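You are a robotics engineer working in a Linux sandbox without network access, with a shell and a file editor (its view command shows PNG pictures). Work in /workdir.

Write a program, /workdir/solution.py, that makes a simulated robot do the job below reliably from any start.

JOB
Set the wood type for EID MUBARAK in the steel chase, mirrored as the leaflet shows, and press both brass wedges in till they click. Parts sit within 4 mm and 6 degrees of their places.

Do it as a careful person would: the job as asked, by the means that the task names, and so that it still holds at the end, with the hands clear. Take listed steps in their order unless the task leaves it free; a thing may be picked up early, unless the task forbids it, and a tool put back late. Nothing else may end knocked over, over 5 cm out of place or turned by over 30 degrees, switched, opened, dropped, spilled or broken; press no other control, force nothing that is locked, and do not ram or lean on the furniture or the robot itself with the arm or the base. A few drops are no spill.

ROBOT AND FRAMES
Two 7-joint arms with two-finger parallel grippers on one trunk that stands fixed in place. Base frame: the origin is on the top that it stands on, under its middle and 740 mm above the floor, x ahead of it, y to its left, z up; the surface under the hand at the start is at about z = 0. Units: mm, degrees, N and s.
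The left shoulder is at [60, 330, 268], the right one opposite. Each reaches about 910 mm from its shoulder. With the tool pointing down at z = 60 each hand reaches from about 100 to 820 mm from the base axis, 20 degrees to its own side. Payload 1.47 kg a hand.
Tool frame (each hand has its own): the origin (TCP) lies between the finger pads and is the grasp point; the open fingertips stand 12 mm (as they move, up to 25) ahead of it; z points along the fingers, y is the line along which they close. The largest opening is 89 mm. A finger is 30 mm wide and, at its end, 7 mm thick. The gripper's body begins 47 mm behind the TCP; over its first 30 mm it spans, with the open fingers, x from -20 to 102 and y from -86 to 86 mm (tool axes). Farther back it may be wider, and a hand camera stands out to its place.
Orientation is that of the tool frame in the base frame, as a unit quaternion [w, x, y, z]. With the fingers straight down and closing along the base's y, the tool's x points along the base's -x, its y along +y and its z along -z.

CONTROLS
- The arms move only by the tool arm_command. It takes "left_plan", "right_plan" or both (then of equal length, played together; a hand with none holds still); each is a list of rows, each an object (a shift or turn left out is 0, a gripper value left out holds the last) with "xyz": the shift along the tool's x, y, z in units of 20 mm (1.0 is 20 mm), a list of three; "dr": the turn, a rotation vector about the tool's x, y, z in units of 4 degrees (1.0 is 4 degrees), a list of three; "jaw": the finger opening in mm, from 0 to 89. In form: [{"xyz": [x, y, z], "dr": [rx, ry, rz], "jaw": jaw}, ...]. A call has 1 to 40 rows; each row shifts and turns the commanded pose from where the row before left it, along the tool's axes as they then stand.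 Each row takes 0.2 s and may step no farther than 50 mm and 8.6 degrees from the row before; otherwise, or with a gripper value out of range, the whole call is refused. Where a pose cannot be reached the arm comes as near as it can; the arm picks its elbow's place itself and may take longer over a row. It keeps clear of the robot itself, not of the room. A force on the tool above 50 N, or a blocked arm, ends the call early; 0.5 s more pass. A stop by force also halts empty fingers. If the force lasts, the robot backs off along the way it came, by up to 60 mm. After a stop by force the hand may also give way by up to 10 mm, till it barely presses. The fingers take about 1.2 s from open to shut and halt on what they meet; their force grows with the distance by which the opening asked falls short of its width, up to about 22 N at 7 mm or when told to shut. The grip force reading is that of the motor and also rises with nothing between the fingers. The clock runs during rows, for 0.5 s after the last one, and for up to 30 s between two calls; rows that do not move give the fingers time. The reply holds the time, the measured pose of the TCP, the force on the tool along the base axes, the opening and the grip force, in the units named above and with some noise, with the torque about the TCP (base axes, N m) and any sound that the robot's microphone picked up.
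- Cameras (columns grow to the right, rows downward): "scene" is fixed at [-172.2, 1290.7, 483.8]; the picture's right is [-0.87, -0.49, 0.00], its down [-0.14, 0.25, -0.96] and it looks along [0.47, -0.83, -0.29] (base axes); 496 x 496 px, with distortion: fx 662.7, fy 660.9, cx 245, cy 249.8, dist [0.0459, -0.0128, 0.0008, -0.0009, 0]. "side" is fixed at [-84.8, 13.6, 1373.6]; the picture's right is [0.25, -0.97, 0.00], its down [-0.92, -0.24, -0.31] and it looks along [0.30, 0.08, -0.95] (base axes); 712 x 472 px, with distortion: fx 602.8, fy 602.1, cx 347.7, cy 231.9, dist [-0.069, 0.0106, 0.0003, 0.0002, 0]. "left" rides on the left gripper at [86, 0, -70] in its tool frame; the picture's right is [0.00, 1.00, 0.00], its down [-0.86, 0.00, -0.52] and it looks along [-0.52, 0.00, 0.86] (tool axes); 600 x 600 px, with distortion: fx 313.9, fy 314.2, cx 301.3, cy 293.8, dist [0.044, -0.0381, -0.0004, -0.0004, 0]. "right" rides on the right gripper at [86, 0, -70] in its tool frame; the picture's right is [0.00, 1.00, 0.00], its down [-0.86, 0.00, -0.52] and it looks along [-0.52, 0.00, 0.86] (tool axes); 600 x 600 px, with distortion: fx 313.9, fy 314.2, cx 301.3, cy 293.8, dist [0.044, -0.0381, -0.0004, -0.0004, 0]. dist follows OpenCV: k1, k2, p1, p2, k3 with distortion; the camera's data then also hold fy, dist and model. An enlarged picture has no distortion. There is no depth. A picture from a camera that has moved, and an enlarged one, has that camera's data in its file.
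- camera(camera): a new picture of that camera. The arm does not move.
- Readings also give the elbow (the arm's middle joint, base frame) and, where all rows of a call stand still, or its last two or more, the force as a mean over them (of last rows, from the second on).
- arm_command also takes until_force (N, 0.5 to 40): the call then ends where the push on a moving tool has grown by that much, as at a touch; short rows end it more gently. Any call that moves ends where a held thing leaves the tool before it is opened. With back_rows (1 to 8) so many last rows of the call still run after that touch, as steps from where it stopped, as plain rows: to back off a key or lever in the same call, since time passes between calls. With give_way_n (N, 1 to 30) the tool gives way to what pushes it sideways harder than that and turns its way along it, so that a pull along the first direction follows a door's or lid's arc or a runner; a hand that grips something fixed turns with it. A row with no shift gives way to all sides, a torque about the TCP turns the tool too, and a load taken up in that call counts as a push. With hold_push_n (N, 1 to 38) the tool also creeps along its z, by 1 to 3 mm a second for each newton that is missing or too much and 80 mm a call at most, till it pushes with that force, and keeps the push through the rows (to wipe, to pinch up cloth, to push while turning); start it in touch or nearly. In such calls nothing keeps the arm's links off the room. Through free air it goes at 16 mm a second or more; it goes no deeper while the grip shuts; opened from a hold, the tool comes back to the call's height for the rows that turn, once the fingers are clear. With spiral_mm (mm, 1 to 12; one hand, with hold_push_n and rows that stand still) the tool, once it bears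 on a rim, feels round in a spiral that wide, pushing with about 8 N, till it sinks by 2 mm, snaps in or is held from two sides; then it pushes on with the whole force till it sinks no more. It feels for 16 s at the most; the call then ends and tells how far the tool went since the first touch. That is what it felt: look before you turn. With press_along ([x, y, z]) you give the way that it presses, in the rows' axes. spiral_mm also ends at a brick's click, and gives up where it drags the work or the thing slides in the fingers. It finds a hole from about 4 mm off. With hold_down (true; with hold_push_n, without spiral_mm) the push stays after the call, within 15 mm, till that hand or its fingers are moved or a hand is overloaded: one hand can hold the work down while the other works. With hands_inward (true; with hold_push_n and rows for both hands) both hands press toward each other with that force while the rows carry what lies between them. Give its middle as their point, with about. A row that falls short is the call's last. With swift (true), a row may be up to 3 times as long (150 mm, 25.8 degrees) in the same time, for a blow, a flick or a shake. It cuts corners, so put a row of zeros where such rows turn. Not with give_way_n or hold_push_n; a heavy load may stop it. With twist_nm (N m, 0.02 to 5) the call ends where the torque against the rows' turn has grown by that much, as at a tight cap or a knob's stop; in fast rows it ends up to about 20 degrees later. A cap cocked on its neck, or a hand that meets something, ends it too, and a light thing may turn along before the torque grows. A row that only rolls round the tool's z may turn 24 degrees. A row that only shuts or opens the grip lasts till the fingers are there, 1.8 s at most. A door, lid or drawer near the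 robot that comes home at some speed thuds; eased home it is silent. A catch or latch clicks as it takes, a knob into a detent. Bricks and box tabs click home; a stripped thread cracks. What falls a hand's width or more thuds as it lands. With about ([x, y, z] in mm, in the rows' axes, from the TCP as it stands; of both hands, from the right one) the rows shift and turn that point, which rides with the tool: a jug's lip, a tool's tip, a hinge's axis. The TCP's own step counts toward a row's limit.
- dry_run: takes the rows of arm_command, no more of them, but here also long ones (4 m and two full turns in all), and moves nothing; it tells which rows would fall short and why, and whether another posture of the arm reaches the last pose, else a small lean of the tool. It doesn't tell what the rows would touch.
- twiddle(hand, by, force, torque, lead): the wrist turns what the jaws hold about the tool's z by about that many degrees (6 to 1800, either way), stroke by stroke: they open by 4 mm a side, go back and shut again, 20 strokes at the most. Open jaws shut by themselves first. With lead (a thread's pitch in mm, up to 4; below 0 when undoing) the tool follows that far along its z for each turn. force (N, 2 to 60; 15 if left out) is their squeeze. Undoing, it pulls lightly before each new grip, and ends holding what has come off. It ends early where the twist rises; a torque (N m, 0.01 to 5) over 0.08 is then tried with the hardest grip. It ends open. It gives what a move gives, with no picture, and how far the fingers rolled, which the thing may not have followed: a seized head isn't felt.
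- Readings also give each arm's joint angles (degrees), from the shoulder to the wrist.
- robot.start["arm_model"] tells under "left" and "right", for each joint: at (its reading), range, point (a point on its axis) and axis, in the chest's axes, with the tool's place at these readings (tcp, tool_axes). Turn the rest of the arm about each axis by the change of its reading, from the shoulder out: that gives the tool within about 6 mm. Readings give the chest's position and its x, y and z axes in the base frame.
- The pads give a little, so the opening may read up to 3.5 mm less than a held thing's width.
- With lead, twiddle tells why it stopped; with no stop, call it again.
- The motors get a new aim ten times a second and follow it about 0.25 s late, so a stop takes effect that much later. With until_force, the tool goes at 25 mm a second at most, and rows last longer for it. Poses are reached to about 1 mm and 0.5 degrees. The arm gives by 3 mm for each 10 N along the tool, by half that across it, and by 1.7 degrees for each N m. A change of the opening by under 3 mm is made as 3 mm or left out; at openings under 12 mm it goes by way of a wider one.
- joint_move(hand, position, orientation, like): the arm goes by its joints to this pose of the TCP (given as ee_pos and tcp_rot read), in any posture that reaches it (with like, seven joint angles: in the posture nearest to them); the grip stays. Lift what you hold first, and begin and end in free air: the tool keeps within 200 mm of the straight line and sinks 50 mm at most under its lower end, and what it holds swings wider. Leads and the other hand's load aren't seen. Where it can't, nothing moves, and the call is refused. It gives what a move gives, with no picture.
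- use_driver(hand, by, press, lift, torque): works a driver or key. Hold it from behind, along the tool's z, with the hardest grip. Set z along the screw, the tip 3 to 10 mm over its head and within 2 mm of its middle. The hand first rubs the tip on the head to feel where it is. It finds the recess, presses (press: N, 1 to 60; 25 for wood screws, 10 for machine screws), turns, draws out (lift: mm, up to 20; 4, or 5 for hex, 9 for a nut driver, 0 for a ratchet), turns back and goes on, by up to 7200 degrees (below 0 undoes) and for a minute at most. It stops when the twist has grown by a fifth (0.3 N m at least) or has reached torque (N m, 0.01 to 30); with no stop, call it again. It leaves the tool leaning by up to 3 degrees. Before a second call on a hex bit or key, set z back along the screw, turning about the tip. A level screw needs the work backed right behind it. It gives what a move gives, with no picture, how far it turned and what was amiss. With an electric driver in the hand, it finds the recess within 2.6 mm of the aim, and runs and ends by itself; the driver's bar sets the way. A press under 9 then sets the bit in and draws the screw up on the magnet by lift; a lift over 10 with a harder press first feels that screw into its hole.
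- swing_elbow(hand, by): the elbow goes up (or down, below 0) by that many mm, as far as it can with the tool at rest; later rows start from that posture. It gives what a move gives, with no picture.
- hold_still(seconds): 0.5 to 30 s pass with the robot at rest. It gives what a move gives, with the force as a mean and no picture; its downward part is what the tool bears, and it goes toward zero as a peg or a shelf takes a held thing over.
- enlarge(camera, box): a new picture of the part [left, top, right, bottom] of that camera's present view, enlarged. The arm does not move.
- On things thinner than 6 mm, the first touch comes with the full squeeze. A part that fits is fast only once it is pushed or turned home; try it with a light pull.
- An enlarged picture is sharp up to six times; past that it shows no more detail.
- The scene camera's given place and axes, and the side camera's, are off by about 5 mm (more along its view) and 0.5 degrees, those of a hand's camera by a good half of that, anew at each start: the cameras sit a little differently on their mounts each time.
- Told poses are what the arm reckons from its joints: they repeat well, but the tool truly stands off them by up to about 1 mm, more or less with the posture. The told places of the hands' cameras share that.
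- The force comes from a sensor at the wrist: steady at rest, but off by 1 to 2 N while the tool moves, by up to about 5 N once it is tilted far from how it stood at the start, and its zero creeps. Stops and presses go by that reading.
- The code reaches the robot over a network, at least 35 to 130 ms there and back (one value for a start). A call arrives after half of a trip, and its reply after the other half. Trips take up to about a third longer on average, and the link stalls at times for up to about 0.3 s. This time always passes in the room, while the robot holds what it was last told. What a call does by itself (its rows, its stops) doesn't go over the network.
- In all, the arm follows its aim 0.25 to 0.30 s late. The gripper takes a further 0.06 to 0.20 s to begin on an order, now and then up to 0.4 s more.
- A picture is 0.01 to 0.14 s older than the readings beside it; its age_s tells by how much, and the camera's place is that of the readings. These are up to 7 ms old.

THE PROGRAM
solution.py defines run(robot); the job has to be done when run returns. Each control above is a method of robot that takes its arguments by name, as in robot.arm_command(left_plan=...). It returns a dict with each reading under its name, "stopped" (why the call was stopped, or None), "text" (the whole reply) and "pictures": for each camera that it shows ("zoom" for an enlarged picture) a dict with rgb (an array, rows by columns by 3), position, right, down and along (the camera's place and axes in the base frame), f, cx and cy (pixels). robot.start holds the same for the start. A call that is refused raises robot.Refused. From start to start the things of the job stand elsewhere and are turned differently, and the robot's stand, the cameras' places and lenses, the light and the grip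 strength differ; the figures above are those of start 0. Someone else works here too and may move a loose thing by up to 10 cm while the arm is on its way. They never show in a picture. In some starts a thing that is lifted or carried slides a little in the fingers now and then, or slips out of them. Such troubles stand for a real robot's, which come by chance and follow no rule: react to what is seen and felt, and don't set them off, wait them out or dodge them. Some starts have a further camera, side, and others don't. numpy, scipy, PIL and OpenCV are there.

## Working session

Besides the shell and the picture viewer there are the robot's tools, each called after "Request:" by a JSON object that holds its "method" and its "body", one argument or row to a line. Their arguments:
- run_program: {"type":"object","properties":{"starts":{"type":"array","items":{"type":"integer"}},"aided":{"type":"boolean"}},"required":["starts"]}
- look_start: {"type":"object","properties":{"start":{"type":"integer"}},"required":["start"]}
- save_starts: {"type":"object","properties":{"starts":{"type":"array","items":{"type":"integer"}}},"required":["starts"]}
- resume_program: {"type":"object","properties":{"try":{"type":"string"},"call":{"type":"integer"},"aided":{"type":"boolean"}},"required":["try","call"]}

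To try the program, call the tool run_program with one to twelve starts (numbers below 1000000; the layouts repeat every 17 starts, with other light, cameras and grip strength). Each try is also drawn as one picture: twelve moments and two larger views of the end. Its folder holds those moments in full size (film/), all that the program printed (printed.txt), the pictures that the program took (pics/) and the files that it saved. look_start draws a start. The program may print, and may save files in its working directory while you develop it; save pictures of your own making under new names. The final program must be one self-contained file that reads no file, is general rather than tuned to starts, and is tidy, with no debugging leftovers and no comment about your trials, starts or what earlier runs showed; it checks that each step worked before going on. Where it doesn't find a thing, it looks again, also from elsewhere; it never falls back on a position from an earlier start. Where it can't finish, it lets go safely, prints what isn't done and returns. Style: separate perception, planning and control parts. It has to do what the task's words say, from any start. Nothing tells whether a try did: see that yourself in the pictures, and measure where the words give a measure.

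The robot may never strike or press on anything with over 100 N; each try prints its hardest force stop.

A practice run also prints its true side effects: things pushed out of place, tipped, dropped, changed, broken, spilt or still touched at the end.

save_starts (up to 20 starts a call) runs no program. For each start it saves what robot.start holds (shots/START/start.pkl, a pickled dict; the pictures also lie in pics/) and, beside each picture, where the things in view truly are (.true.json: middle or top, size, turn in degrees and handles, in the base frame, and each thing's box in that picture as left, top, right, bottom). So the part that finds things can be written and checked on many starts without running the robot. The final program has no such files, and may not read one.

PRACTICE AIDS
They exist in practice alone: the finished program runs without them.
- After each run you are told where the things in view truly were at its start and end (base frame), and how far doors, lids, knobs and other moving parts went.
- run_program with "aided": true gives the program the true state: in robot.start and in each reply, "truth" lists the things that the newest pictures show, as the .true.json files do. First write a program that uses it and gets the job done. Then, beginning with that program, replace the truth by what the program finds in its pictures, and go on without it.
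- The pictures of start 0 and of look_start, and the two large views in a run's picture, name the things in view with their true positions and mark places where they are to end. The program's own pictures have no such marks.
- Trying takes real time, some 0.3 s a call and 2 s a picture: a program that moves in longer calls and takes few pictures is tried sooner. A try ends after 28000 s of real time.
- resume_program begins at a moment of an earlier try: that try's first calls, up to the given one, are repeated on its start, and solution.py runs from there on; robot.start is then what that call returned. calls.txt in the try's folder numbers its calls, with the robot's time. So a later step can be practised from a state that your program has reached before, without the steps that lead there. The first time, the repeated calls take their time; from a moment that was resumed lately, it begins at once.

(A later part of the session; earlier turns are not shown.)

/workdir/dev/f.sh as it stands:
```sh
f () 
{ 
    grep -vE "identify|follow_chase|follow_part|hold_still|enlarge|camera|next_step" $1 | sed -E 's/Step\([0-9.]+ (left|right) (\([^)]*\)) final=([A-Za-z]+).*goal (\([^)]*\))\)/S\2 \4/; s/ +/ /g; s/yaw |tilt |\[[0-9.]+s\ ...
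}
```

View /tmp/a.png

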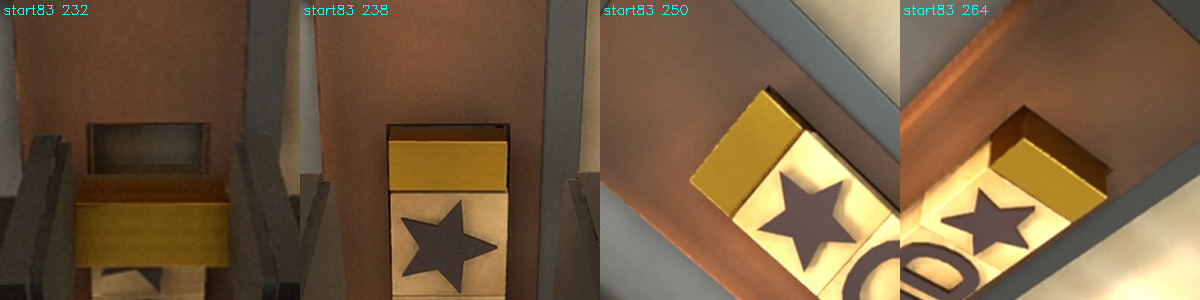

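```bash
cd /workdir && cat src/00_head.py src/12_scene.py src/30_control.py
```

```text
"""Sets the mirrored wood type for EID MUBARAK in the chase and locks both lines with the wedges.

The file has five parts: the shapes of the things, perception, planning, control and the job.
Units are mm, degrees, N and s. A pose is a 4 x 4 matrix, in the base frame unless said otherwise.
"""
import copy
import heapq
import itertools
from collections import namedtuple

import cv2
import numpy as np
from scipy.spatial import ConvexHull, Delaunay
from scipy.spatial.transform import Rotation

# ======================================================================================
# Geometry, and the shapes of the things
# ======================================================================================

X, Y, Z = np.eye(3)
Box = namedtuple("Box", "pose half")


def unit(v):
    return v / np.maximum(np.linalg.norm(v, axis=-1, keepdims=True), 1e-9)


def dot(a, b):
    return np.sum(a * b, -1)


def swing(axis, a, b):
    """The angle about an axis that takes a to b."""
    return np.degrees(np.arctan2(dot(axis, np.cross(a, b)), dot(a, b) - dot(a, axis) * dot(b, axis)))


def pose_of(place=(0, 0, 0), axes=np.eye(3)):
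    pose = np.eye(4)
    pose[:3, :3], pose[:3, 3] = axes, place
    return pose


def shift(x=0.0, y=0.0, z=0.0):
    return pose_of((x, y, z))


def turn(axis, angle):
    return pose_of(axes=Rotation.from_rotvec(np.multiply(axis, angle), degrees=True).as_matrix())


def flat(x, y, z, yaw):
    return shift(x, y, z) @ turn(Z, yaw)


def inverse(pose):
    return pose_of(-pose[:3, :3].T @ pose[:3, 3], pose[:3, :3].T)


def apply(pose, points):
    return np.asarray(points) @ pose[:3, :3].T + pose[:3, 3]


def turn_vector(axes):
    return Rotation.from_matrix(axes[..., :3, :3]).as_rotvec(degrees=True)


def distance(a, b):
    return float(np.linalg.norm(a[:3, 3] - b[:3, 3]))


def angle_between(a, b):
    return float(np.linalg.norm(turn_vector(a[:3, :3].T @ b[:3, :3])))


def yaw_of(pose):
    return float(np.degrees(np.arctan2(pose[1, 0], pose[0, 0])))


def grid(*axes):
    return np.stack(np.meshgrid(*axes, indexing="ij"), -1).astype(float)


def corners(box):
    return apply(box.pose, grid(*[(-1, 1)] * 3).reshape(-1, 3) * box.half)


def box_distance(box, points):
    """Distance of points from a box; below zero inside it."""
    over = np.abs((points - box.pose[:3, 3]) @ box.pose[:3, :3]) - box.half
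    return np.linalg.norm(np.maximum(over, 0), axis=-1) + np.minimum(over.max(-1), 0)


def rectangle(half_x, half_y, y=0.0):
    return [(half_x, y - half_y), (half_x, y + half_y), (-half_x, y + half_y), (-half_x, y - half_y)]


def arc(x, radius, start, end):
    return [(x + radius * np.cos(a), radius * np.sin(a)) for a in np.radians(np.linspace(start, end, 21))]


def mirror_x(half):
    return half + [(-x, y) for x, y in half[::-1] if x]


def mirror_y(half):
    return half + [(x, -y) for x, y in half[::-1] if y]


# The raised faces of the type as they are to be seen from above: an outline, then its holes.
GLYPHS = {
    "crescent": [arc(-1.8, 14.6, -129, 129) + arc(-8.1, 11.6, 104, -104)[1:-1]],
    "star": [mirror_x([(0, 13.9), (4.2, 4.2), (14.7, 3.1), (6.8, -3.8), (9.1, -14.1), (0, -8.7)])],
    "E": [[(-9.5, 15), (9.5, 15), (9.5, -15), (-9.5, -15), (-9.5, -9.8), (4.3, -9.8), (4.3, -2), (-5.3, -2),
           (-5.3, 3.2), (4.3, 3.2), (4.3, 9.8), (-9.5, 9.8)]],
    "I": [rectangle(2.6, 15)],
    "D": [mirror_y([(11.5, 15), (-1.3, 15), (-5.3, 13.8), (-8.8, 10.2), (-10.9, 5.3), (-11.5, 0)]),
          mirror_y([(6.3, 9.8), (-0.3, 9.8), (-2.3, 9.3), (-4.4, 7.2), (-5.7, 4), (-6.3, 0)])],
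    "M": [mirror_x([(0, -1.3), (10.9, 15), (16, 15), (16, -15), (10.8, -15), (10.8, 5), (0, -10.9)])],
    "U": [mirror_x([(0, -9.8), (3.2, -9), (5, -7.7), (6.5, -5.7), (7.1, -3.2), (7.1, 15), (12.3, 15),
                    (12.3, -3.9), (11.4, -8.1), (8.5, -12), (4.7, -14.2), (0, -15)])],
    "B": [[(10.7, 15), (1, 15), (-2.6, 14.4), (-5.8, 12.6), (-8.1, 9.8), (-8.8, 6.1), (-8.1, 3.3), (-6.9, 1.5),
           (-8.1, 0.4), (-10.2, -2.8), (-10.7, -6.1), (-10, -9.5), (-7.6, -12.5), (-4.2, -14.4), (0.4, -15),
           (10.7, -15)],
          [(5.5, -1.9), (5.5, -9.8), (-0.4, -9.8), (-2.8, -9.3), (-5.1, -7.2), (-5.4, -5.5), (-4, -3), (-0.8, -1.8)],
          [(5.5, 9.8), (5.5, 3.4), (1.3, 3.3), (-2.3, 4.5), (-3.4, 6.4), (-2.1, 8.8), (1.3, 9.8)]],
    "A": [mirror_x([(3.1, 15), (13.5, -13), (13.5, -15), (8.7, -15), (6.1, -8.6)]), mirror_x([(0, 8), (4.2, -3.3)])],
    "R": [[(11.3, 15), (-0.1, 15), (-3.5, 14.4), (-6.8, 12.6), (-9.2, 9.7), (-10.2, 5.6), (-9.4, 2.4), (-6.9, -0.9),
           (-3.8, -3.1), (-11.2, -12.6), (-11.2, -15), (-6.3, -15), (2.7, -3.5), (6, -3.5), (6, -15), (11.3, -15)],
          [(6, 9.8), (6, 1.8), (0.2, 1.8), (-2.4, 2.5), (-4.6, 4.7), (-4.8, 6.1), (-3.4, 8.5), (0.2, 9.8)]],
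    "K": [[(-11.6, 15), (-12.7, 13.5), (-0.8, 1.9), (-12.7, -12.5), (-12.7, -15), (-7.7, -15), (3.3, -2.1),
           (7.6, -5.9), (7.6, -15), (12.8, -15), (12.8, 15), (7.6, 15), (7.6, 1.8), (-6.7, 15)]],
}
RELIEF = 2.0
WIDTHS = {"crescent": 31.0, "E": 22.0, "I": 13.0, "D": 26.0, "star": 33.0, "M": 34.7, "U": 27.5, "B": 24.5,
          "A": 30.0, "R": 25.0, "K": 28.4, "wedge": 15.0}
HALF = {kind: np.array([width / 2, 17.0, 10.5 if kind == "wedge" else 11.5]) for kind, width in WIDTHS.items()}
WEDGE_CORNERS = np.array([(side * x, y, z) for side in (-1, 1) for y in (-16.65, 16.65)
                          for x, z in ((7.3, 10.15), (7.3, -3.4), (4.85, -10.15))])

# The chase's frame lies on the table under its middle; x runs along the lines, toward their beginning.
CHASE_HALF = np.array([130.0, 68.0, 7.5])
CHASE_BED = (118.6, 56.3)
CHASE_FLOOR, CHASE_TOP = 5.0, 15.0
SLOT_HALF_WIDTH, CHAMFER = 17.6, 1.0
Line = namedtuple("Line", "y half_length kinds")
LINES = (Line(28.0, 71.1, ("crescent", "E", "I", "D", "star", "wedge")),
         Line(-28.0, 109.2, ("M", "U", "B", "A", "R", "A", "K", "wedge")))

Slot = namedtuple("Slot", "kind line pose")


def slots_of(line):
    """The places of a line's parts in the chase's frame, from its beginning on."""
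    widths = np.array([WIDTHS[kind] for kind in line.kinds])
    gap = (2 * line.half_length - widths.sum()) / (len(widths) + 1)
    middles = line.half_length - np.cumsum(widths + gap) + widths / 2
    return [Slot(kind, line, shift(x, line.y, CHASE_FLOOR + HALF[kind][2])) for kind, x in zip(line.kinds, middles)]


SLOTS = [slot for line in LINES for slot in slots_of(line)]
CHASE_WALLS = [Box(shift(x, y, CHASE_TOP / 2), np.array([half_x, half_y, CHASE_TOP / 2]) - CHAMFER / 2)
               for line in LINES for side in (-1, 1)
               for x, y, half_x, half_y in ((0, line.y + side * (SLOT_HALF_WIDTH + 10), CHASE_HALF[0], 10),
                                            (side * (line.half_length + 10), line.y, 10, 20))]

BOARD_HALF = np.array([130.0, 67.5, 4.0])

# The leaflet's frame lies at the middle of its foot; the sheet leans back toward y.
LEAFLET_SIZE, LEAFLET_LEAN = (420.0, 310.0), 30.0
# Its print: left, right, bottom, top, and the brightness against the paper's.
LEAFLET_PRINT = ((-185, 185, 282, 300, 0.65), (-188, -82, 196, 245, 0.3), (-58, 62, 22, 88, 0.3),
                 (75, 195, 19, 83, 0.3), (-66, 50, 192, 238, 0.55), (78, 200, 190, 238, 0.55),
                 (-172, -67, 98, 146, 0.55), (-66, 32, 110, 163, 0.55), (82, 188, 107, 162, 0.55),
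                 (-150, -67, 15, 82, 0.55))


# ---- What is known of the scene ----

SHARP = 0.75


class Part:
    """A block or a wedge. It may not be sure yet where a block's glyph or a wedge's tapered end is.
    The pose of a part that a hand has put down is known by feel. A wedge that is home is locked."""

    def __init__(self, kind, pose, sure=True):
        self.kind, self.pose, self.sure = kind, pose, sure
        self.slot = None
        self.held = self.felt = self.locked = False

    @property
    def is_bare(self):
        return not self.sure and self.kind != "wedge"

    @property
    def shapes(self):
        """The sets of shapes by which it is followed, the more exact one first."""
        return (BARE_SHAPES,) if self.is_bare else (SHAPES, SECOND_SHAPES)


class Scene:
    def __init__(self):
        self.leaflet = self.chase = None
        self.boards, self.parts = [], []
        self.table_points, self.bumps, self.last_seen = [], [], {}

    def forget(self, part):
        self.parts.remove(part)
        self.last_seen[part.kind] = part.pose[:3, 3]

    def boxes(self, without=None):
        boxes = [body(part.kind, part.pose) for part in self.parts if part is not without and not part.held]
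        boxes += [Box(board @ shift(z=BOARD_HALF[2]), BOARD_HALF) for board in self.boards]
        return boxes + ([] if self.chase is None else [Box(self.chase @ shift(z=CHASE_HALF[2]), CHASE_HALF)])

    def bodies(self, without=None):
        return [Box(part.pose, HALF[part.kind] + 0.3 * part.held - 0.2) for part in self.parts if part is not without]

    def held_bodies(self):
        return [body(part.kind, part.pose) for part in self.parts if part.held]

    def blockers(self, place, without=None):
        """The things that may hide a part at a place."""
        walls = [] if self.chase is None else [Box(self.chase @ wall.pose, wall.half) for wall in CHASE_WALLS]
        return ([box for box in self.bodies(without) if box_distance(box, place) < 90]
                + [box for box in walls if box_distance(box, place) < 35])

    def loose(self, kind):
        return [part for part in self.parts if part.kind == kind and part.slot is None]

    def in_slot(self, slot):
        return next((part for part in self.parts if part.slot is slot), None)

    def lacks(self, kind):
        return sum(part.kind == kind for part in self.parts) < sum(slot.kind == kind for slot in SLOTS)

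    def is_complete(self):
        return self.chase is not None and not any(self.lacks(kind) for kind in HALF)

    def open_table(self):
        """The cells of the table's plane that are neither under the leaflet nor behind the wall."""
        x, y, _ = np.moveaxis(apply(inverse(self.leaflet), TABLE), -1, 0)
        return (y < WALL_BEHIND_LEAFLET) & ~((np.abs(x) < LEAFLET_SIZE[0] / 2) & (y > 0))

    def is_on_table(self, places):
        """Whether places lie between things that were seen standing on the table."""
        points = np.array(self.table_points + [corner[:2] for box in self.boxes() for corner in corners(box)])
        return Delaunay(points).find_simplex(places[:, :2]) >= 0

    def over_chase(self, places, rim=0.0):
        if self.chase is None:
            return np.zeros(np.shape(places)[:-1], bool)
        return (np.abs(apply(inverse(self.chase), places)[..., :2]) < CHASE_HALF[:2] + rim).all(-1)

    def floors(self, place, without=None):
        """The heights at which a part's lowest corner may be at a place, each with a doubt about it."""
        if self.over_chase(place, -10):
            floors = {CHASE_FLOOR: 0.0, CHASE_TOP: 0.0}
        else:
            off_board = min([99] + [box_distance(Box(board, BOARD_HALF + 100 * Z), place) for board in self.boards])
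            floors = {0.0: 0.08 * (off_board < -15), 2 * BOARD_HALF[2]: 0.04 * len(self.boards) * (off_board > 15)}
            if self.over_chase(place, 10):
                floors[CHASE_TOP] = 0.0
        for part in self.parts:
            box = body(part.kind, part.pose)
            if part is not without and not part.held and box_distance(box, np.r_[place[:2], part.pose[2, 3]]) < 5:
                floors[corners(box)[:, 2].max()] = 0.02
        return floors

    def well_seen(self, picture, balls, steepest=50.0):
        """The cells of the table over which a picture would show a part well; the balls hide some."""
        rays = TABLE + 20 * Z - picture.eye
        seen = self.open_table() & (-unit(rays)[..., 2] > np.cos(np.radians(steepest)))
        for offset in (20 * X, -20 * X, 20 * Y, -20 * Y):
            seen[seen] = picture.sees(TABLE[seen] + 20 * Z + offset, self.held_bodies())
        ways, centres = unit(rays[seen]), balls[:, :3] - picture.eye
        along = np.clip(ways @ centres.T, 0, np.linalg.norm(rays[seen], axis=1)[:, None])
        squared_gaps = np.sum(centres ** 2, 1) - 2 * along * (ways @ centres.T) + along ** 2
        seen[seen] = (squared_gaps > (0.85 * balls[:, 3]) ** 2).all(1)
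        return seen

    def shows_set_type(self, picture):
        """Whether a picture shows any of the blocks that are set, still in its place."""
        return any(share(fit([picture], SHAPES[part.kind], part.pose, (2, 2, 1, 1, 1, 1), 3.0)) > 0.7
                   for part in self.parts if part.slot and part.kind not in ("I", "wedge"))

    def follow_chase(self, picture, search=False):
        """Finds the chase anew in a picture, with what lies in it; tells whether it did."""
        pose = None
        if self.chase is not None:
            guess = flat(*self.chase[:2, 3], 0, yaw_of(self.chase))
            found = fit([picture], SHAPES["chase"], guess, (2, 30, 1, 0.3, 0.3, 30), 5.0, self.bodies(), guess[:3, :3])
            unmoved = distance(found.pose, self.chase) < 4 and angle_between(found.pose, self.chase) < 1.5
            if is_chase(found) and (unmoved or found.firmness > FIRM):
                pose = found.pose
            elif unmoved and found.hits > 70 and self.shows_set_type(picture):
                pose = found.pose
        if pose is None and search:
            pose = find_chase(picture, self.open_table(), self.held_bodies())
        if pose is None:
            return False
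        for part in self.parts:
            if self.over_chase(part.pose[:3, 3]) and not part.held:
                part.pose = pose @ inverse(self.chase) @ part.pose
        self.chase = pose
        return True

    def follow_part(self, picture, part):
        """Finds a part anew, near where it was thought to be; tells whether it did."""
        kind, place = part.kind, part.pose[:3, 3]
        blockers = self.blockers(place, part)
        levelled = shift(*place) @ level(part.pose, upper_axis(part.pose))
        floors = {floor: doubt + 0.05 * (part.felt and abs(floor - lowest(kind, part.pose)) > 5)
                  for floor, doubt in ({CHASE_FLOOR: 0.0} if part.slot else self.floors(place, part)).items()}
        for felt, shapes in itertools.product((True, False)[not part.felt:], part.shapes):
            if felt:
                found = min((fit([picture], shapes[kind], guess, (3, 3, 0.7, 1, 1, 3), 3.0, blockers)
                             for guess in (part.pose, levelled)), key=lambda option: option.error)
            else:
                found = track(picture, kind, part.pose, floors, blockers, shapes)
            least = 0.7 if shapes[kind].measure is None else 0.8
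            if share(found) > least + 0.06 * felt and angle_between(found.pose, part.pose) < 32:
                if kind != "wedge" or shows_brass(picture, found.pose, blockers):
                    part.pose, part.felt = found.pose, felt
                    return True
        return False

    def is_in_view(self, picture, part):
        shape = part.shapes[0 if part.pose[2, 2] > 0.9 else -1][part.kind]
        points = apply(part.pose, shape.edges(apply(inverse(part.pose), picture.eye))[0])
        return len(points) > 30 and picture.sees(points, self.blockers(part.pose[:3, 3], part)).mean() > 0.6

    def unknown_spots(self, picture, mask):
        """Places in a picture that look like a part where none is known: whether of brass, and where."""
        if not mask.any():
            return []
        spots = [(True, place) for _, place in spot_brass(picture, mask)]
        spots += [(False, place) for score, place in spot_type(picture, mask)
                  if score > 0.7 or not self.over_chase(place, 8)]
        known = [part for part in self.parts if not part.held]
        return [(brass, place) for brass, place in spots
                if all(box_distance(body(part.kind, part.pose), place - 8 * Z * (not brass)) > 5 for part in known)]

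    def identify(self, picture, brass, place):
        """Adds the part that a picture shows at a spot, if it shows one."""
        blockers, floors = self.blockers(place), self.floors(place)
        if brass:
            fits = wedge_fits(picture, place, floors, blockers)
            part = Part("wedge", fits[0].pose, is_clear_cut(fits))
            certain = share(fits[0]) > 0.6 and shows_brass(picture, part.pose, blockers)
        else:
            kind, found = identify_type(picture, place, blockers)
            if kind is None:
                return None
            found = settle(picture, kind, found, floors, blockers)
            part = Part(kind, found.pose)
            doubtful = kind == "I" or not self.lacks(kind)
            certain = share(found) > 0.8 and (not doubtful or shows_wood(picture, kind, found.pose, blockers))
        if not certain or any(distance(other.pose, part.pose) < 11 for other in self.parts):
            return None
        if not self.lacks(part.kind) and (self.over_chase(place, 8) or not self.loose(part.kind)):
            return None
        self.parts.append(part)
        self.table_points.append(part.pose[:2, 3])
        return part

    def take_in(self, picture, mask):
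        """Brings the parts over the masked cells up to date with a sharp picture; gives those seen again."""
        seen = []
        for part in list(self.parts):
            place = part.pose[:3, 3]
            if part.held or part.locked or not mask[cells_of(place)] or picture.pixel_size(place) > SHARP:
                continue
            if self.is_in_view(picture, part):
                if self.follow_part(picture, part):
                    seen.append(part)
                elif part.slot is None:
                    self.forget(part)
        for brass, place in self.unknown_spots(picture, mask)[:6]:
            if picture.pixel_size(place) < SHARP:
                self.identify(picture, brass, place)
        self.raise_sunken()
        return seen

    def raise_sunken(self):
        """Raises the parts that were seen a little too low onto the table or the board."""
        for part in self.parts:
            if not part.held and not self.over_chase(part.pose[:3, 3]):
                depths = np.array([0, 2 * BOARD_HALF[2]]) - lowest(part.kind, part.pose)
                part.pose = shift(z=depths[depths < 2.5].max(initial=0)) @ part.pose

    def find_tumbled(self, picture, kind, near, radius):
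        """Adds a block of this kind that leans or lies on its side near a place, if the picture shows one."""
        places = grid(*[np.arange(-radius, radius + 1, 36)] * 2, [22]).reshape(-1, 3) + near * (1, 1, 0)
        known = self.bodies()
        guesses = [guess for guess in tumbled_guesses(picture, kind, places[picture.sees(places)])
                   if not any(hides(box, picture.eye, apply(guess, [HALF[kind] * Z - 3 * Z]))[0]
                              and distance(box.pose, guess) < 18 for box in known)]
        fits = [identify_tumbled(picture, kind, guess, self.floors(guess[:3, 3]), self.blockers(guess[:3, 3]))
                for guess in guesses[:16]]
        fits = [found for found in fits if found and all(distance(box.pose, found.pose) > 11 for box in known)]
        if fits:
            self.parts.append(Part(kind, max(fits, key=merit).pose))

    def find_bare(self, pictures, kind, near):
        """Adds a block of this kind that hides its glyph, if the last picture and another show it near a place."""
        picture, known, guesses = pictures[-1], self.bodies(), []
        for guess in bare_guesses(picture, kind, near):
            is_new = all(distance(guess, other) > 8 or angle_between(guess, other) > 25 for other in guesses)
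            if len(guesses) < 10 and is_new and not any(hides(box, picture.eye, guess[:3, 3]) for box in known):
                guesses.append(guess)
        options = []
        for guess in guesses:
            floors, blockers = self.floors(guess[:3, 3]), self.blockers(guess[:3, 3])
            found = fit([picture], BARE_SHAPES[kind], guess, FREE, 3.0, blockers)
            found = settle(picture, kind, found, floors, blockers, BARE_SHAPES)
            if share(found) > 0.75 and all(distance(box.pose, found.pose) > 11 for box in known):
                for other in pictures[:-1]:
                    again = fit([other], BARE_SHAPES[kind], found.pose, (4, 4, 1, 1, 1, 2), 4.0, blockers)
                    if share(again) > 0.72 and min(found.hits, again.hits) > 60:
                        options.append((merit(found) + merit(again), found.pose))
        if options:
            self.parts.append(Part(kind, max(options, key=lambda option: option[0])[1], sure=False))

    def find_glyph(self, pictures, block):
        """Settles how a bare block lies, as far as the pictures tell."""
        kind, blockers, options = block.kind, self.blockers(block.pose[:3, 3], block), []
        for pose in like_poses(kind, block.pose):
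            glyphs, woods = ([fit([picture], shapes[kind], pose, (4, 4, 1, 1, 1, 4), 3.0, blockers)
                              for picture in pictures] for shapes in (SHAPES, BARE_SHAPES))
            options.append((sum(map(merit, glyphs)) + 0.5 * sum(map(merit, woods)), pose, glyphs[-1]))
        _, block.pose, glyph = max(options, key=lambda option: option[0])
        block.sure = share(glyph) > 0.75 and glyph.seen > 0.45 * len(SHAPES[kind].signs)
        block.felt = False

    def find_taper(self, picture, wedge):
        """Settles how a wedge lies, from a picture along its length."""
        place = wedge.pose[:3, 3]
        fits = wedge_fits(picture, place, self.floors(place, wedge), self.blockers(place, wedge))
        if share(fits[0]) > 0.7:
            wedge.pose, wedge.sure, wedge.felt = fits[0].pose, is_clear_cut(fits), False
            self.raise_sunken()

    def follow_held(self, picture, part, tool):
        """Finds how a held part sits in the fingers; tells whether it did."""
        for shapes in part.shapes:
            found = fit_in_hand(picture, shapes, part.kind, part.pose, tool)
            if share(found) > 0.65:
                part.pose = found.pose
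                return True
        return False

    def in_the_way(self, part, pose, room, others):
        """The one of the others that comes nearest to a part in this pose, if it leaves less room; else None."""
        points = apply(pose, grid(*[np.linspace(-half, half, 9) for half in HALF[part.kind]]).reshape(-1, 3))
        gaps = {other: box_distance(body(other.kind, other.pose), points).min()
                for other in others if other is not part}
        return min((other for other in gaps if gaps[other] < room), key=gaps.get, default=None)

    def misfit(self, part, slot):
        """How far a part is from its place: its shift in the chase's axes, and the angle."""
        goal = self.chase @ slot.pose
        turns = (0, 180) if part.kind in ("I", "wedge") else (0,)
        return apply(inverse(goal), part.pose[:3, 3]), min(angle_between(goal @ turn(Z, a), part.pose) for a in turns)

    def sits(self, part, slot):
        """Whether a part is well within what is allowed; a wedge may still stand proud."""
        offset, angle = self.misfit(part, slot)
        middle, allowed = ((1, 0, 1), (2.8, 2.0, 3.5)) if part.kind == "wedge" else ((0.5, 0, 0.4), (2.8, 2.0, 2.0))
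        return bool(np.all(np.abs(offset - middle) < allowed)) and angle < 4.5 and not part.is_bare


# ======================================================================================
# Control
# ======================================================================================

class Hands:
    """The two arms with their grippers and cameras. Moves give the reason for a stop, or None."""

    def __init__(self, robot):
        self.robot = robot
        self.postures, self.sounds = {}, []
        self.note(robot.start, at_rest=True)
        self.aims = {side: self.tool(side) for side in SIDES}
        self.lenses = {side: robot.start["pictures"][side] for side in SIDES}
        self.told_mounts = {side: inverse(self.tool(side)) @ Picture.told_pose(self.lenses[side]) for side in SIDES}
        self.mounts = dict(self.told_mounts)

    def note(self, reply, at_rest=False):
        self.reply, self.at_rest = reply, at_rest
        self.postures.update({side: np.array(reply[side + "_joint angles"]) for side in SIDES})
        if reply.get("heard"):
            self.sounds.append(str(reply["heard"]))
        return reply.get("stopped")

    def tool(self, side):
        quaternion = np.roll(self.reply[side + "_tcp_rot"], -1)
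        return pose_of(self.reply[side + "_ee_pos"], Rotation.from_quat(quaternion).as_matrix())

    def opening(self, side):
        return self.reply[side + "_opening"]

    def is_pushing(self, side):
        return np.linalg.norm(self.reply[side + "_contact_force"]) > 3

    def holds(self, side, width):
        return -4.5 < self.opening(side) - width < 2.5

    def calibrate(self, side, shots):
        """Finds the camera's true place on its hand from the open fingers in its pictures."""
        pictures = [Picture(shot, self.told_mounts[side]) for shot in shots]
        found = fit(pictures, finger_rims(), np.eye(4), (4, 4, 4, 0.02, 0.02, 0.02), 6.0)
        if share(found) > 0.7:
            self.mounts[side] = shift(*-found.pose[:3, 3]) @ self.told_mounts[side]
        return share(found) > 0.7

    def come_to_rest(self):
        if not self.at_rest:
            self.note(self.robot.hold_still(seconds=0.6), at_rest=True)

    def shoot(self, camera):
        self.come_to_rest()
        return self.robot.camera(camera=camera)["pictures"][camera]

    def as_picture(self, side, shot):
        tool = self.tool(side)
        return Picture(shot, tool @ self.mounts[side], hand_boxes(tool, self.opening(side)))

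    def picture(self, side, middle=None, radius=None):
        """A picture from a hand's camera: all that it sees, or enlarged to this radius round a point."""
        if middle is None:
            return self.as_picture(side, self.shoot(side))
        self.come_to_rest()
        view = Picture(self.lenses[side], self.tool(side) @ self.mounts[side])
        half = int(np.clip(radius / view.pixel_size(middle), 50, view.size.min() / 2))
        column, row = np.clip(view.project(middle), half, view.size - half).astype(int).tolist()
        reply = self.robot.enlarge(camera=side, box=[column - half, row - half, column + half, row + half])
        return self.as_picture(side, reply["pictures"]["zoom"])

    def rows(self, side, poses):
        rows, last = [], self.aims[side]
        for pose in poses:
            for stage in between(last, pose, 45):
                change, last = inverse(last) @ stage, stage
                rows.append({"xyz": (change[:3, 3] / 20).tolist(), "dr": (turn_vector(change) / 4).tolist()})
        return rows

    def shortfall(self, side, poses):
        """What the robot says against going through the poses; empty if it can."""
        reply = self.robot.dry_run(**{side + "_plan": self.rows(side, poses)[:40]})
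        return " ".join(str(reply[key]) for key in reply if "fall short" in key)

    def follow(self, side, poses, jaw=None, until_force=None):
        way, rows = [self.aims[side], *poses], self.rows(side, poses)
        if jaw is not None:
            rows[0]["jaw"] = float(jaw)
        options = {} if until_force is None else {"until_force": until_force}
        stop = None
        while rows and not stop:
            stop = self.note(self.robot.arm_command(**{side + "_plan": rows[:40]}, **options))
            rows = rows[40:]
        tool = self.tool(side)
        is_off = distance(tool, way[-1]) > 3 or angle_between(tool, way[-1]) > 2.5
        if stop and "row's line" in stop:
            stages = [way[0]] + [stage for ends in zip(way, way[1:]) for stage in between(*ends, 0.25)]
            self.aims[side] = min(stages, key=lambda stage: distance(stage, tool))
        elif stop or is_off and not (until_force and self.is_pushing(side)):
            self.aims[side] = tool
        else:
            self.aims[side] = way[-1]
        return stop or ("fell short" if is_off else None)

    def feel_round(self, side, push, radius):
        """Presses a held part down and feels round in a spiral until it sinks."""
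        down = -self.aims[side][2, :3]
        self.note(self.robot.arm_command(**{side + "_plan": [{}, {}]}, hold_push_n=push, spiral_mm=radius,
                                         press_along=down.tolist()))
        self.aims[side] = self.tool(side)

    def joint_move(self, side, pose, posture):
        quaternion = np.roll(Rotation.from_matrix(pose[:3, :3]).as_quat(), 1)
        try:
            stop = self.note(self.robot.joint_move(hand=side, position=pose[:3, 3].tolist(),
                                                   orientation=quaternion.tolist(), like=posture.tolist()))
        except self.robot.Refused:
            return "refused"
        arrived = not stop and distance(self.tool(side), pose) < 3
        self.aims[side] = pose if arrived else self.tool(side)
        return None if arrived else stop or "fell short"

    def set_jaw(self, side, opening):
        row = {"jaw": float(np.clip(opening, 0, FULL_OPENING))}
        return self.note(self.robot.arm_command(**{side + "_plan": [row]}))
```

```bash
cd /workdir && source dev/f.sh; f runs/031_start80/log.txt 20 30 220; echo; f runs/031_start83/log.txt 52 80 220
```

```text
 20 22.4 < travel right [-120.0, -25.0, 0.0, 125.0, 0.0, 80.0, -115.3] => False  
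 21 28.4 . joi left n=0 [729.9, 528.5, 276.6] o=88.8 F [-0.2, 0.2, -0.2] q [-31, 38, 22, 61, -10, 69, -12] 
 21 28.4 < travel left [-31.3, 38.4, 22.7, 61.4, -11.1, 68.8, -12.0] (729.7 529.2 276.7 -0.0 165.9) => True  
 23 29.5 < search arr(160, 230) fn 370 [pic pic pic pic] => False  
 23 29.5 > find fn
 23 29.5 < find fn => True  
 23 29.5 < survey   
 23 29.5 > fill slot:crescent
 23 29.5 < misfit crescent(264.8 55.6 11.5 -76.6 0.0) slot:crescent => [[19.7, -451.8, -3.0] 32.45]  
 23 29.5 > take_step crescent(264.8 55.6 11.5 -76.6 0.0) S(1, 0, 1) (565.1 393.7 16.1 -44.1 0.2)
 23 29.5 < travel right [-120.0, -25.0, 0.0, 125.0, 0.0, 80.0, -115.3] => False  
 23 29.5 < travel left [16.5, -16.6, 37.8, 152.1, 15.1, 42.1, -34.8] (264.8 55.6 109.9 -76.6 180.0) => False  
 23 29.5 < pick crescent(264.8 55.6 11.5 -76.6 0.0) S(1, 0, 1) (565.1 393.7 16.1 -44.1 0.2) => unreachable  
 23 29.5 < take_step crescent(264.8 55.6 11.5 -76.6 0.0) S(1, 0, 1) (565.1 393.7 16.1 -44.1 0.2) => unreachable  
 23 29.5 < misfit crescent(264.8 55.6 11.5 -76.6 0.0) slot:crescent => [[19.7, -451.8, -3.0] 32.45]  
 23 29.5 > take_step crescent(264.8 55.6 11.5 -76.6 0.0) S(1, 15, 1) (565.1 393.7 16.1 -44.1 0.2)
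 23 29.5 < travel right [-120.0, -25.0, 0.0, 125.0, 0.0, 80.0, -115.3] => False  
 23 29.5 < travel left [38.2, 0.9, 19.2, 135.3, -6.1, 58.2, -15.3] (270.2 33.1 109.3 -76.6 165.0) => False  
 23 29.5 < pick crescent(264.8 55.6 11.5 -76.6 0.0) S(1, 15, 1) (565.1 393.7 16.1 -44.1 0.2) => unreachable  
 23 29.5 < take_step crescent(264.8 55.6 11.5 -76.6 0.0) S(1, 15, 1) (565.1 393.7 16.1 -44.1 0.2) => unreachable  
 23 29.5 < misfit crescent(264.8 55.6 11.5 -76.6 0.0) slot:crescent => [[19.7, -451.8, -3.0] 32.45]  
 23 29.5 > take_step crescent(264.8 55.6 11.5 -76.6 0.0) S(1, 0, 0) (565.1 393.7 16.1 -44.1 0.2)
 23 29.5 < travel right [-120.0, -25.0, 0.0, 125.0, 0.0, 80.0, -115.3] => False  
 23 29.5 < travel left [17.1, -16.4, 37.1, 152.1, 14.8, 42.1, 145.5] (264.8 55.6 109.9 103.4 180.0) => False  
 23 29.5 < pick crescent(264.8 55.6 11.5 -76.6 0.0) S(1, 0, 0) (565.1 393.7 16.1 -44.1 0.2) => unreachable  
 23 29.5 < take_step crescent(264.8 55.6 11.5 -76.6 0.0) S(1, 0, 0) (565.1 393.7 16.1 -44.1 0.2) => unreachable  
 23 29.5 < misfit crescent(264.8 55.6 11.5 -76.6 0.0) slot:crescent => [[19.7, -451.8, -3.0] 32.45]  
 23 29.5 > take_step crescent(264.8 55.6 11.5 -76.6 0.0) S(1, 30, 1) (565.1 393.7 16.1 -44.1 0.2)
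 23 29.5 < travel right [-120.0, -25.0, 0.0, 125.0, 0.0, 80.0, -115.3] => False  
 23 29.5 < travel left [34.0, 17.5, 28.1, 118.2, -15.3, 76.6, -5.9] (273.9 17.8 102.7 -76.6 150.0) => False  
 23 29.5 < pick crescent(264.8 55.6 11.5 -76.6 0.0) S(1, 30, 1) (565.1 393.7 16.1 -44.1 0.2) => unreachable  
 23 29.5 < take_step crescent(264.8 55.6 11.5 -76.6 0.0) S(1, 30, 1) (565.1 393.7 16.1 -44.1 0.2) => unreachable  
 23 29.5 < misfit crescent(264.8 55.6 11.5 -76.6 0.0) slot:crescent => [[19.7, -451.8, -3.0] 32.45]  
 23 29.5 > take_step crescent(264.8 55.6 11.5 -76.6 0.0) S(1, 15, 0) (565.1 393.7 16.1 -44.1 0.2)
 23 29.5 < travel right [-120.0, -25.0, 0.0, 125.0, 0.0, 80.0, -115.3] => False  
 23 29.5 < travel left [-37.8, -51.7, 86.9, 132.0, 44.5, 75.3, 123.5] (270.2 33.1 109.3 103.4 165.0) => False  
 23 29.5 < pick crescent(264.8 55.6 11.5 -76.6 0.0) S(1, 15, 0) (565.1 393.7 16.1 -44.1 0.2) => unreachable  
 23 29.5 < take_step crescent(264.8 55.6 11.5 -76.6 0.0) S(1, 15, 0) (565.1 393.7 16.1 -44.1 0.2) => unreachable  
 23 29.5 < misfit crescent(264.8 55.6 11.5 -76.6 0.0) slot:crescent => [[19.7, -451.8, -3.0] 32.45]  
 23 29.5 > take_step crescent(264.8 55.6 11.5 -76.6 0.0) S(1, 345, 1) (565.1 393.7 16.1 -44.1 0.2)
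 23 29.5 < travel right [-120.0, -25.0, 0.0, 125.0, 0.0, 80.0, -115.3] => False  
 23 29.5 < travel left [3.1, -37.2, 51.6, 163.6, 57.8, 41.9, -69.6] (259.5 78.0 109.3 -76.6 165.0) => False  
 23 29.5 < pick crescent(264.8 55.6 11.5 -76.6 0.0) S(1, 345, 1) (565.1 393.7 16.1 -44.1 0.2) => unreachable  
 23 29.5 < take_step crescent(264.8 55.6 11.5 -76.6 0.0) S(1, 345, 1) (565.1 393.7 16.1 -44.1 0.2) => unreachable  
 23 29.5 < misfit crescent(264.8 55.6 11.5 -76.6 0.0) slot:crescent => [[19.7, -451.8, -3.0] 32.45]  
 23 29.5 > take_step crescent(264.8 55.6 11.5 -76.6 0.0) S(1, 345, 0) (565.1 393.7 16.1 -44.1 0.2)
 23 29.5 < travel right [-120.0, -25.0, 0.0, 125.0, 0.0, 80.0, -115.3] => False  
 23 29.5 < travel left [3.1, -37.1, 51.6, 163.6, 57.8, 41.9, 110.4] (259.5 78.0 109.3 103.4 165.0) => False  
 23 29.5 < pick crescent(264.8 55.6 11.5 -76.6 0.0) S(1, 345, 0) (565.1 393.7 16.1 -44.1 0.2) => unreachable  
 23 29.5 < take_step crescent(264.8 55.6 11.5 -76.6 0.0) S(1, 345, 0) (565.1 393.7 16.1 -44.1 0.2) => unreachable  
 23 29.5 < misfit crescent(264.8 55.6 11.5 -76.6 0.0) slot:crescent => [[19.7, -451.8, -3.0] 32.45]  
 23 29.5 > take_step crescent(264.8 55.6 11.5 -76.6 0.0) S(1, 30, 0) (565.1 393.7 16.1 -44.1 0.2)
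 23 29.5 < travel right [-120.0, -25.0, 0.0, 125.0, 0.0, 80.0, -115.3] => False  
 23 29.5 < travel left [118.7, 31.8, -64.3, 118.1, 16.3, 76.9, 146.5] (273.9 17.8 102.7 103.4 150.0) => False  
 23 29.5 < pick crescent(264.8 55.6 11.5 -76.6 0.0) S(1, 30, 0) (565.1 393.7 16.1 -44.1 0.2) => unreachable  
 23 29.5 < take_step crescent(264.8 55.6 11.5 -76.6 0.0) S(1, 30, 0) (565.1 393.7 16.1 -44.1 0.2) => unreachable  
 23 29.5 < misfit crescent(264.8 55.6 11.5 -76.6 0.0) slot:crescent => [[19.7, -451.8, -3.0] 32.45]  
 23 29.5 > take_step crescent(264.8 55.6 11.5 -76.6 0.0) S(1, 45, 0) (565.1 393.7 16.1 -44.1 0.2)
 23 29.5 < travel right [-120.0, -25.0, 0.0, 125.0, 0.0, 80.0, -115.3] => False  
 23 29.5 < travel left [105.9, 48.5, -54.8, 97.5, 17.4, 95.1, 145.2] (279.4 -5.2 91.0 103.4 135.0) => False  
 23 29.5 < pick crescent(264.8 55.6 11.5 -76.6 0.0) S(1, 45, 0) (565.1 393.7 16.1 -44.1 0.2) => unreachable  
 23 29.5 < take_step crescent(264.8 55.6 11.5 -76.6 0.0) S(1, 45, 0) (565.1 393.7 16.1 -44.1 0.2) => unreachable  
 23 29.5 < misfit crescent(264.8 55.6 11.5 -76.6 0.0) slot:crescent => [[19.7, -451.8, -3.0] 32.45]  
 23 29.5 > take_step crescent(264.8 55.6 11.5 -76.6 0.0) S(1, 330, 0) (565.1 393.7 16.1 -44.1 0.2)
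 23 29.5 < travel right [-120.0, -25.0, 0.0, 125.0, 0.0, 80.0, -115.3] => False  
 23 29.5 < travel left [113.9, -38.0, -56.2, 160.2, 118.7, -23.7, 32.9] (255.8 93.3 102.7 103.4 150.0) => False  
 23 29.5 < pick crescent(264.8 55.6 11.5 -76.6 0.0) S(1, 330, 0) (565.1 393.7 16.1 -44.1 0.2) => unreachable  
 23 29.5 < take_step crescent(264.8 55.6 11.5 -76.6 0.0) S(1, 330, 0) (565.1 393.7 16.1 -44.1 0.2) => unreachable  
 23 29.5 < misfit crescent(264.8 55.6 11.5 -76.6 0.0) slot:crescent => [[19.7, -451.8, -3.0] 32.45]  
 23 29.5 > take_step crescent(264.8 55.6 11.5 -76.6 0.0) S(1, 330, 1) (565.1 393.7 16.1 -44.1 0.2)
 23 29.5 < travel right [-120.0, -25.0, 0.0, 125.0, 0.0, 80.0, -115.3] => False  
 23 29.5 < travel left [113.8, -38.0, -56.1, 160.2, 118.8, -23.6, -147.2] (255.8 93.3 102.7 -76.6 150.0) => False  
 23 29.5 < pick crescent(264.8 55.6 11.5 -76.6 0.0) S(1, 330, 1) (565.1 393.7 16.1 -44.1 0.2) => unreachable  
 23 29.5 < take_step crescent(264.8 55.6 11.5 -76.6 0.0) S(1, 330, 1) (565.1 393.7 16.1 -44.1 0.2) => unreachable  
 23 29.5 < misfit crescent(264.8 55.6 11.5 -76.6 0.0) slot:crescent => [[19.7, -451.8, -3.0] 32.45]  
 23 29.5 > take_step crescent(264.8 55.6 11.5 -76.6 0.0) S(1, 0, 0) (256.0 48.0 11.5 -31.6 0.0)
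 24 56.7 . joi left n=0 [121.1, 674.6, 325.4] o=88.8 F [0.1, -0.1, -0.1] q [-77, -25, -2, 125, -1, 80, -11] 
 24 56.7 < travel left [-80.0, -25.0, 0.0, 125.0, 0.0, 80.0, -12.3] => True  
 25 59.0 . joi right n=0 [264.6, 54.9, 109.5] o=88.8 F [0.2, 0.1, 0.4] q [78, 4, -16, 134, 2, 42, -43] 
 25 59.0 < travel right [83.3, 4.2, -21.4, 133.6, 2.2, 42.6, -43.1] (264.8 55.6 109.9 103.4 180.0) => True  
 29 61.8 . arm right n=1 jaw=47.0 [264.7, 55.4, 109.7] o=46.8 F [0.1, 0.1, 0.5] q [78, 4, -16, 134, 2, 42, -43] 
 30 65.3 . arm right n=3 [266.1, 54.3, 38.1] o=46.8 F [-0.2, 0.0, 0.6] q [79, 14, -16, 136, 8, 31, -48] 

 52 68.5 . joi left n=0 [483.0, 282.3, 257.3] o=41.9 F [2.3, -0.4, 3.3] q [-24, -30, 16, 153, -99, -11, -112] 
 52 68.5 REFUSED joint_move it found no way there; nothing moved
 54 72.4 . arm left n=14 [202.5, 392.5, 108.9] o=41.9 F [-0.5, 0.1, -0.6] q [-84, -29, 63, 154, -163, -48, -76] 
 54 72.4 < travel left [-90.5, -37.4, 65.6, 155.1, -154.6, -51.0, -87.8] (202.7 392.3 109.3 141.7 165.0) => True  
 57 73.5 . dry left hand would fall short: row 4, 5 (row 4: the arm would meet the robot's body; short by 17.0 mm and 0.0 degrees; another posture of the arm reaches the last pose)
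 57 73.5 < pick E(187.5 405.5 11.5 -38.0 0.0) S(1, 15, 0) (373.1 234.0 15.4 2.0 0.2) => unreachable  
 57 73.5 < take_step E(187.5 405.5 11.5 -38.0 0.0) S(1, 15, 0) (373.1 234.0 15.4 2.0 0.2) => unreachable  
 57 73.5 < misfit E(187.5 405.5 11.5 -38.0 0.0) slot:E => [[-179.4, 177.9, -3.6] 40.07]  
 57 73.5 > take_step E(187.5 405.5 11.5 -38.0 0.0) S(1, 15, 1) (373.1 234.0 15.4 2.0 0.2)
 58 76.8 . joi left n=0 [416.9, 643.9, 318.5] o=41.9 F [1.5, -1.0, 2.5] q [-88, -35, 39, 145, -96, -3, -8] 
 58 76.8 REFUSED joint_move it found no way there; nothing moved
 59 78.8 . joi left n=0 [296.7, 445.5, 128.1] o=41.9 F [0.3, -0.4, 0.6] q [-98, -52, 59, 155, -129, -46, 49] 
 59 78.8 REFUSED joint_move it found no way there; nothing moved
 61 81.3 . arm left n=4 [199.3, 395.6, 108.7] o=41.9 F [-0.4, 0.0, -0.4] q [-80, -25, 61, 154, -168, -47, 111] 
 61 81.3 < travel left [-102.1, -57.6, 65.8, 158.7, -138.8, -61.4, 67.2] (200.0 395.7 109.2 -38.0 165.0) => True  
 64 82.5 . dry left hand would fall short: row 2, 3 (row 2: the arm would meet the robot's body; short by 20.0 mm and 0.0 degrees; another posture of the arm reaches the last pose)
 64 82.5 < pick E(187.7 407.2 11.5 -38.2 0.0) S(1, 15, 1) (373.1 234.0 15.4 2.0 0.2) => unreachable  
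 64 82.5 < take_step E(187.7 407.2 11.5 -38.2 0.0) S(1, 15, 1) (373.1 234.0 15.4 2.0 0.2) => unreachable  
 64 82.5 < misfit E(187.7 407.2 11.5 -38.2 0.0) slot:E => [[-179.1, 179.6, -3.6] 40.21]  
 64 82.5 > take_step E(187.7 407.2 11.5 -38.2 0.0) S(1, 0, 1) (373.1 234.0 15.4 2.0 0.2)
 65 85.2 . joi left n=0 [182.4, 411.2, 110.0] o=41.9 F [-0.2, 0.1, -0.1] q [-73, -27, 27, 162, -162, -44, 81] 
 65 85.2 < travel left [-72.0, -26.9, 27.1, 161.4, -162.8, -44.2, 81.8] (182.2 411.5 109.9 -38.2 180.0) => True  
 68 86.3 . dry left hand would fall short: row 3 (row 3: the arm would meet the robot's body; short by 9.0 mm and 0.0 degrees; another posture of the arm reaches the last pose)
 68 86.3 < pick E(188.2 406.9 11.5 -38.0 0.0) S(1, 0, 1) (373.1 234.0 15.4 2.0 0.2) => unreachable  
 68 86.3 < take_step E(188.2 406.9 11.5 -38.0 0.0) S(1, 0, 1) (373.1 234.0 15.4 2.0 0.2) => unreachable  
 68 86.3 < misfit E(188.2 406.9 11.5 -38.0 0.0) slot:E => [[-178.6, 179.3, -3.6] 40.06]  
 68 86.3 > take_step E(188.2 406.9 11.5 -38.0 0.0) S(1, 0, 0) (373.1 234.0 15.4 2.0 0.2)
 69 89.7 . joi left n=0 [337.8, 505.2, 349.8] o=41.9 F [0.6, -0.2, 1.0] q [-60, -19, 17, 114, -166, -64, 12] 
 70 92.5 . joi left n=0 [182.8, 411.3, 109.6] o=41.9 F [0.0, 0.1, 0.1] q [-72, -27, 27, 162, -163, -44, -98] 
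 70 92.5 < travel left [-72.4, -27.0, 27.4, 161.4, -162.6, -44.3, -98.3] (182.7 411.2 109.9 142.0 180.0) => True  
 73 93.7 . dry left hand would fall short: row 3 (row 3: the arm would meet the robot's body; short by 9.0 mm and 0.0 degrees; another posture of the arm reaches the last pose)
 73 93.7 < pick E(187.9 405.4 11.6 -38.0 0.0) S(1, 0, 0) (373.1 234.0 15.4 2.0 0.2) => unreachable  
 73 93.7 < take_step E(187.9 405.4 11.6 -38.0 0.0) S(1, 0, 0) (373.1 234.0 15.4 2.0 0.2) => unreachable  
 73 93.7 < misfit E(187.9 405.4 11.6 -38.0 0.0) slot:E => [[-179.0, 177.9, -3.5] 40.02]  
 73 93.7 > take_step E(187.9 405.4 11.6 -38.0 0.0) S(1, 345, 0) (373.1 234.0 15.4 2.0 0.2)
 73 93.7 REFUSED joint_move it found no way there; nothing moved
 74 93.7 . dry left hand would fall short: row 5, 6, 7 (row 5: the arm would meet the robot's body; short by 4.0 mm and 2.0 degrees; no clear posture reaches the last pose from here; it does with the tool turned by [-11.
 74 93.7 < travel left [-68.6, -20.5, -5.6, 162.8, -162.8, -44.6, -124.7] (163.1 424.8 109.7 142.0 165.0) => False  
 74 93.7 < pick E(187.9 405.4 11.6 -38.0 0.0) S(1, 345, 0) (373.1 234.0 15.4 2.0 0.2) => unreachable  
 74 93.7 < take_step E(187.9 405.4 11.6 -38.0 0.0) S(1, 345, 0) (373.1 234.0 15.4 2.0 0.2) => unreachable  
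 74 93.7 < misfit E(187.9 405.4 11.6 -38.0 0.0) slot:E => [[-179.0, 177.9, -3.5] 40.02]  
 74 93.7 > take_step E(187.9 405.4 11.6 -38.0 0.0) S(1, 30, 0) (304.0 80.0 11.5 7.0 0.0)
 75 114.3 . joi left n=0 [374.5, 667.2, 283.3] o=41.9 F [0.9, -0.5, 1.9] q [-71, -26, 17, 147, -104, 1, -100] 
 76 117.1 . joi left n=0 [120.7, 674.3, 325.5] o=41.9 F [-0.1, 0.1, 0.0] q [-76, -25, -3, 125, -1, 80, -96] 
 76 117.1 < travel left [-80.0, -25.0, 0.0, 125.0, 0.0, 80.0, -97.7] => True  
 77 120.1 . joi right n=0 [369.6, -171.4, 356.3] o=88.7 F [0.0, 0.2, 0.4] q [27, -25, 0, 120, 0, 85, -95] 
 78 122.4 . joi right n=0 [220.5, 380.0, 101.2] o=88.7 F [0.0, 0.5, 0.9] q [63, 55, 13, 62, 22, 56, -84] 
 78 122.4 < travel right [63.6, 55.0, 10.9, 62.0, 23.7, 56.5, -84.8] (220.5 379.9 101.3 142.0 150.0) => True  
```

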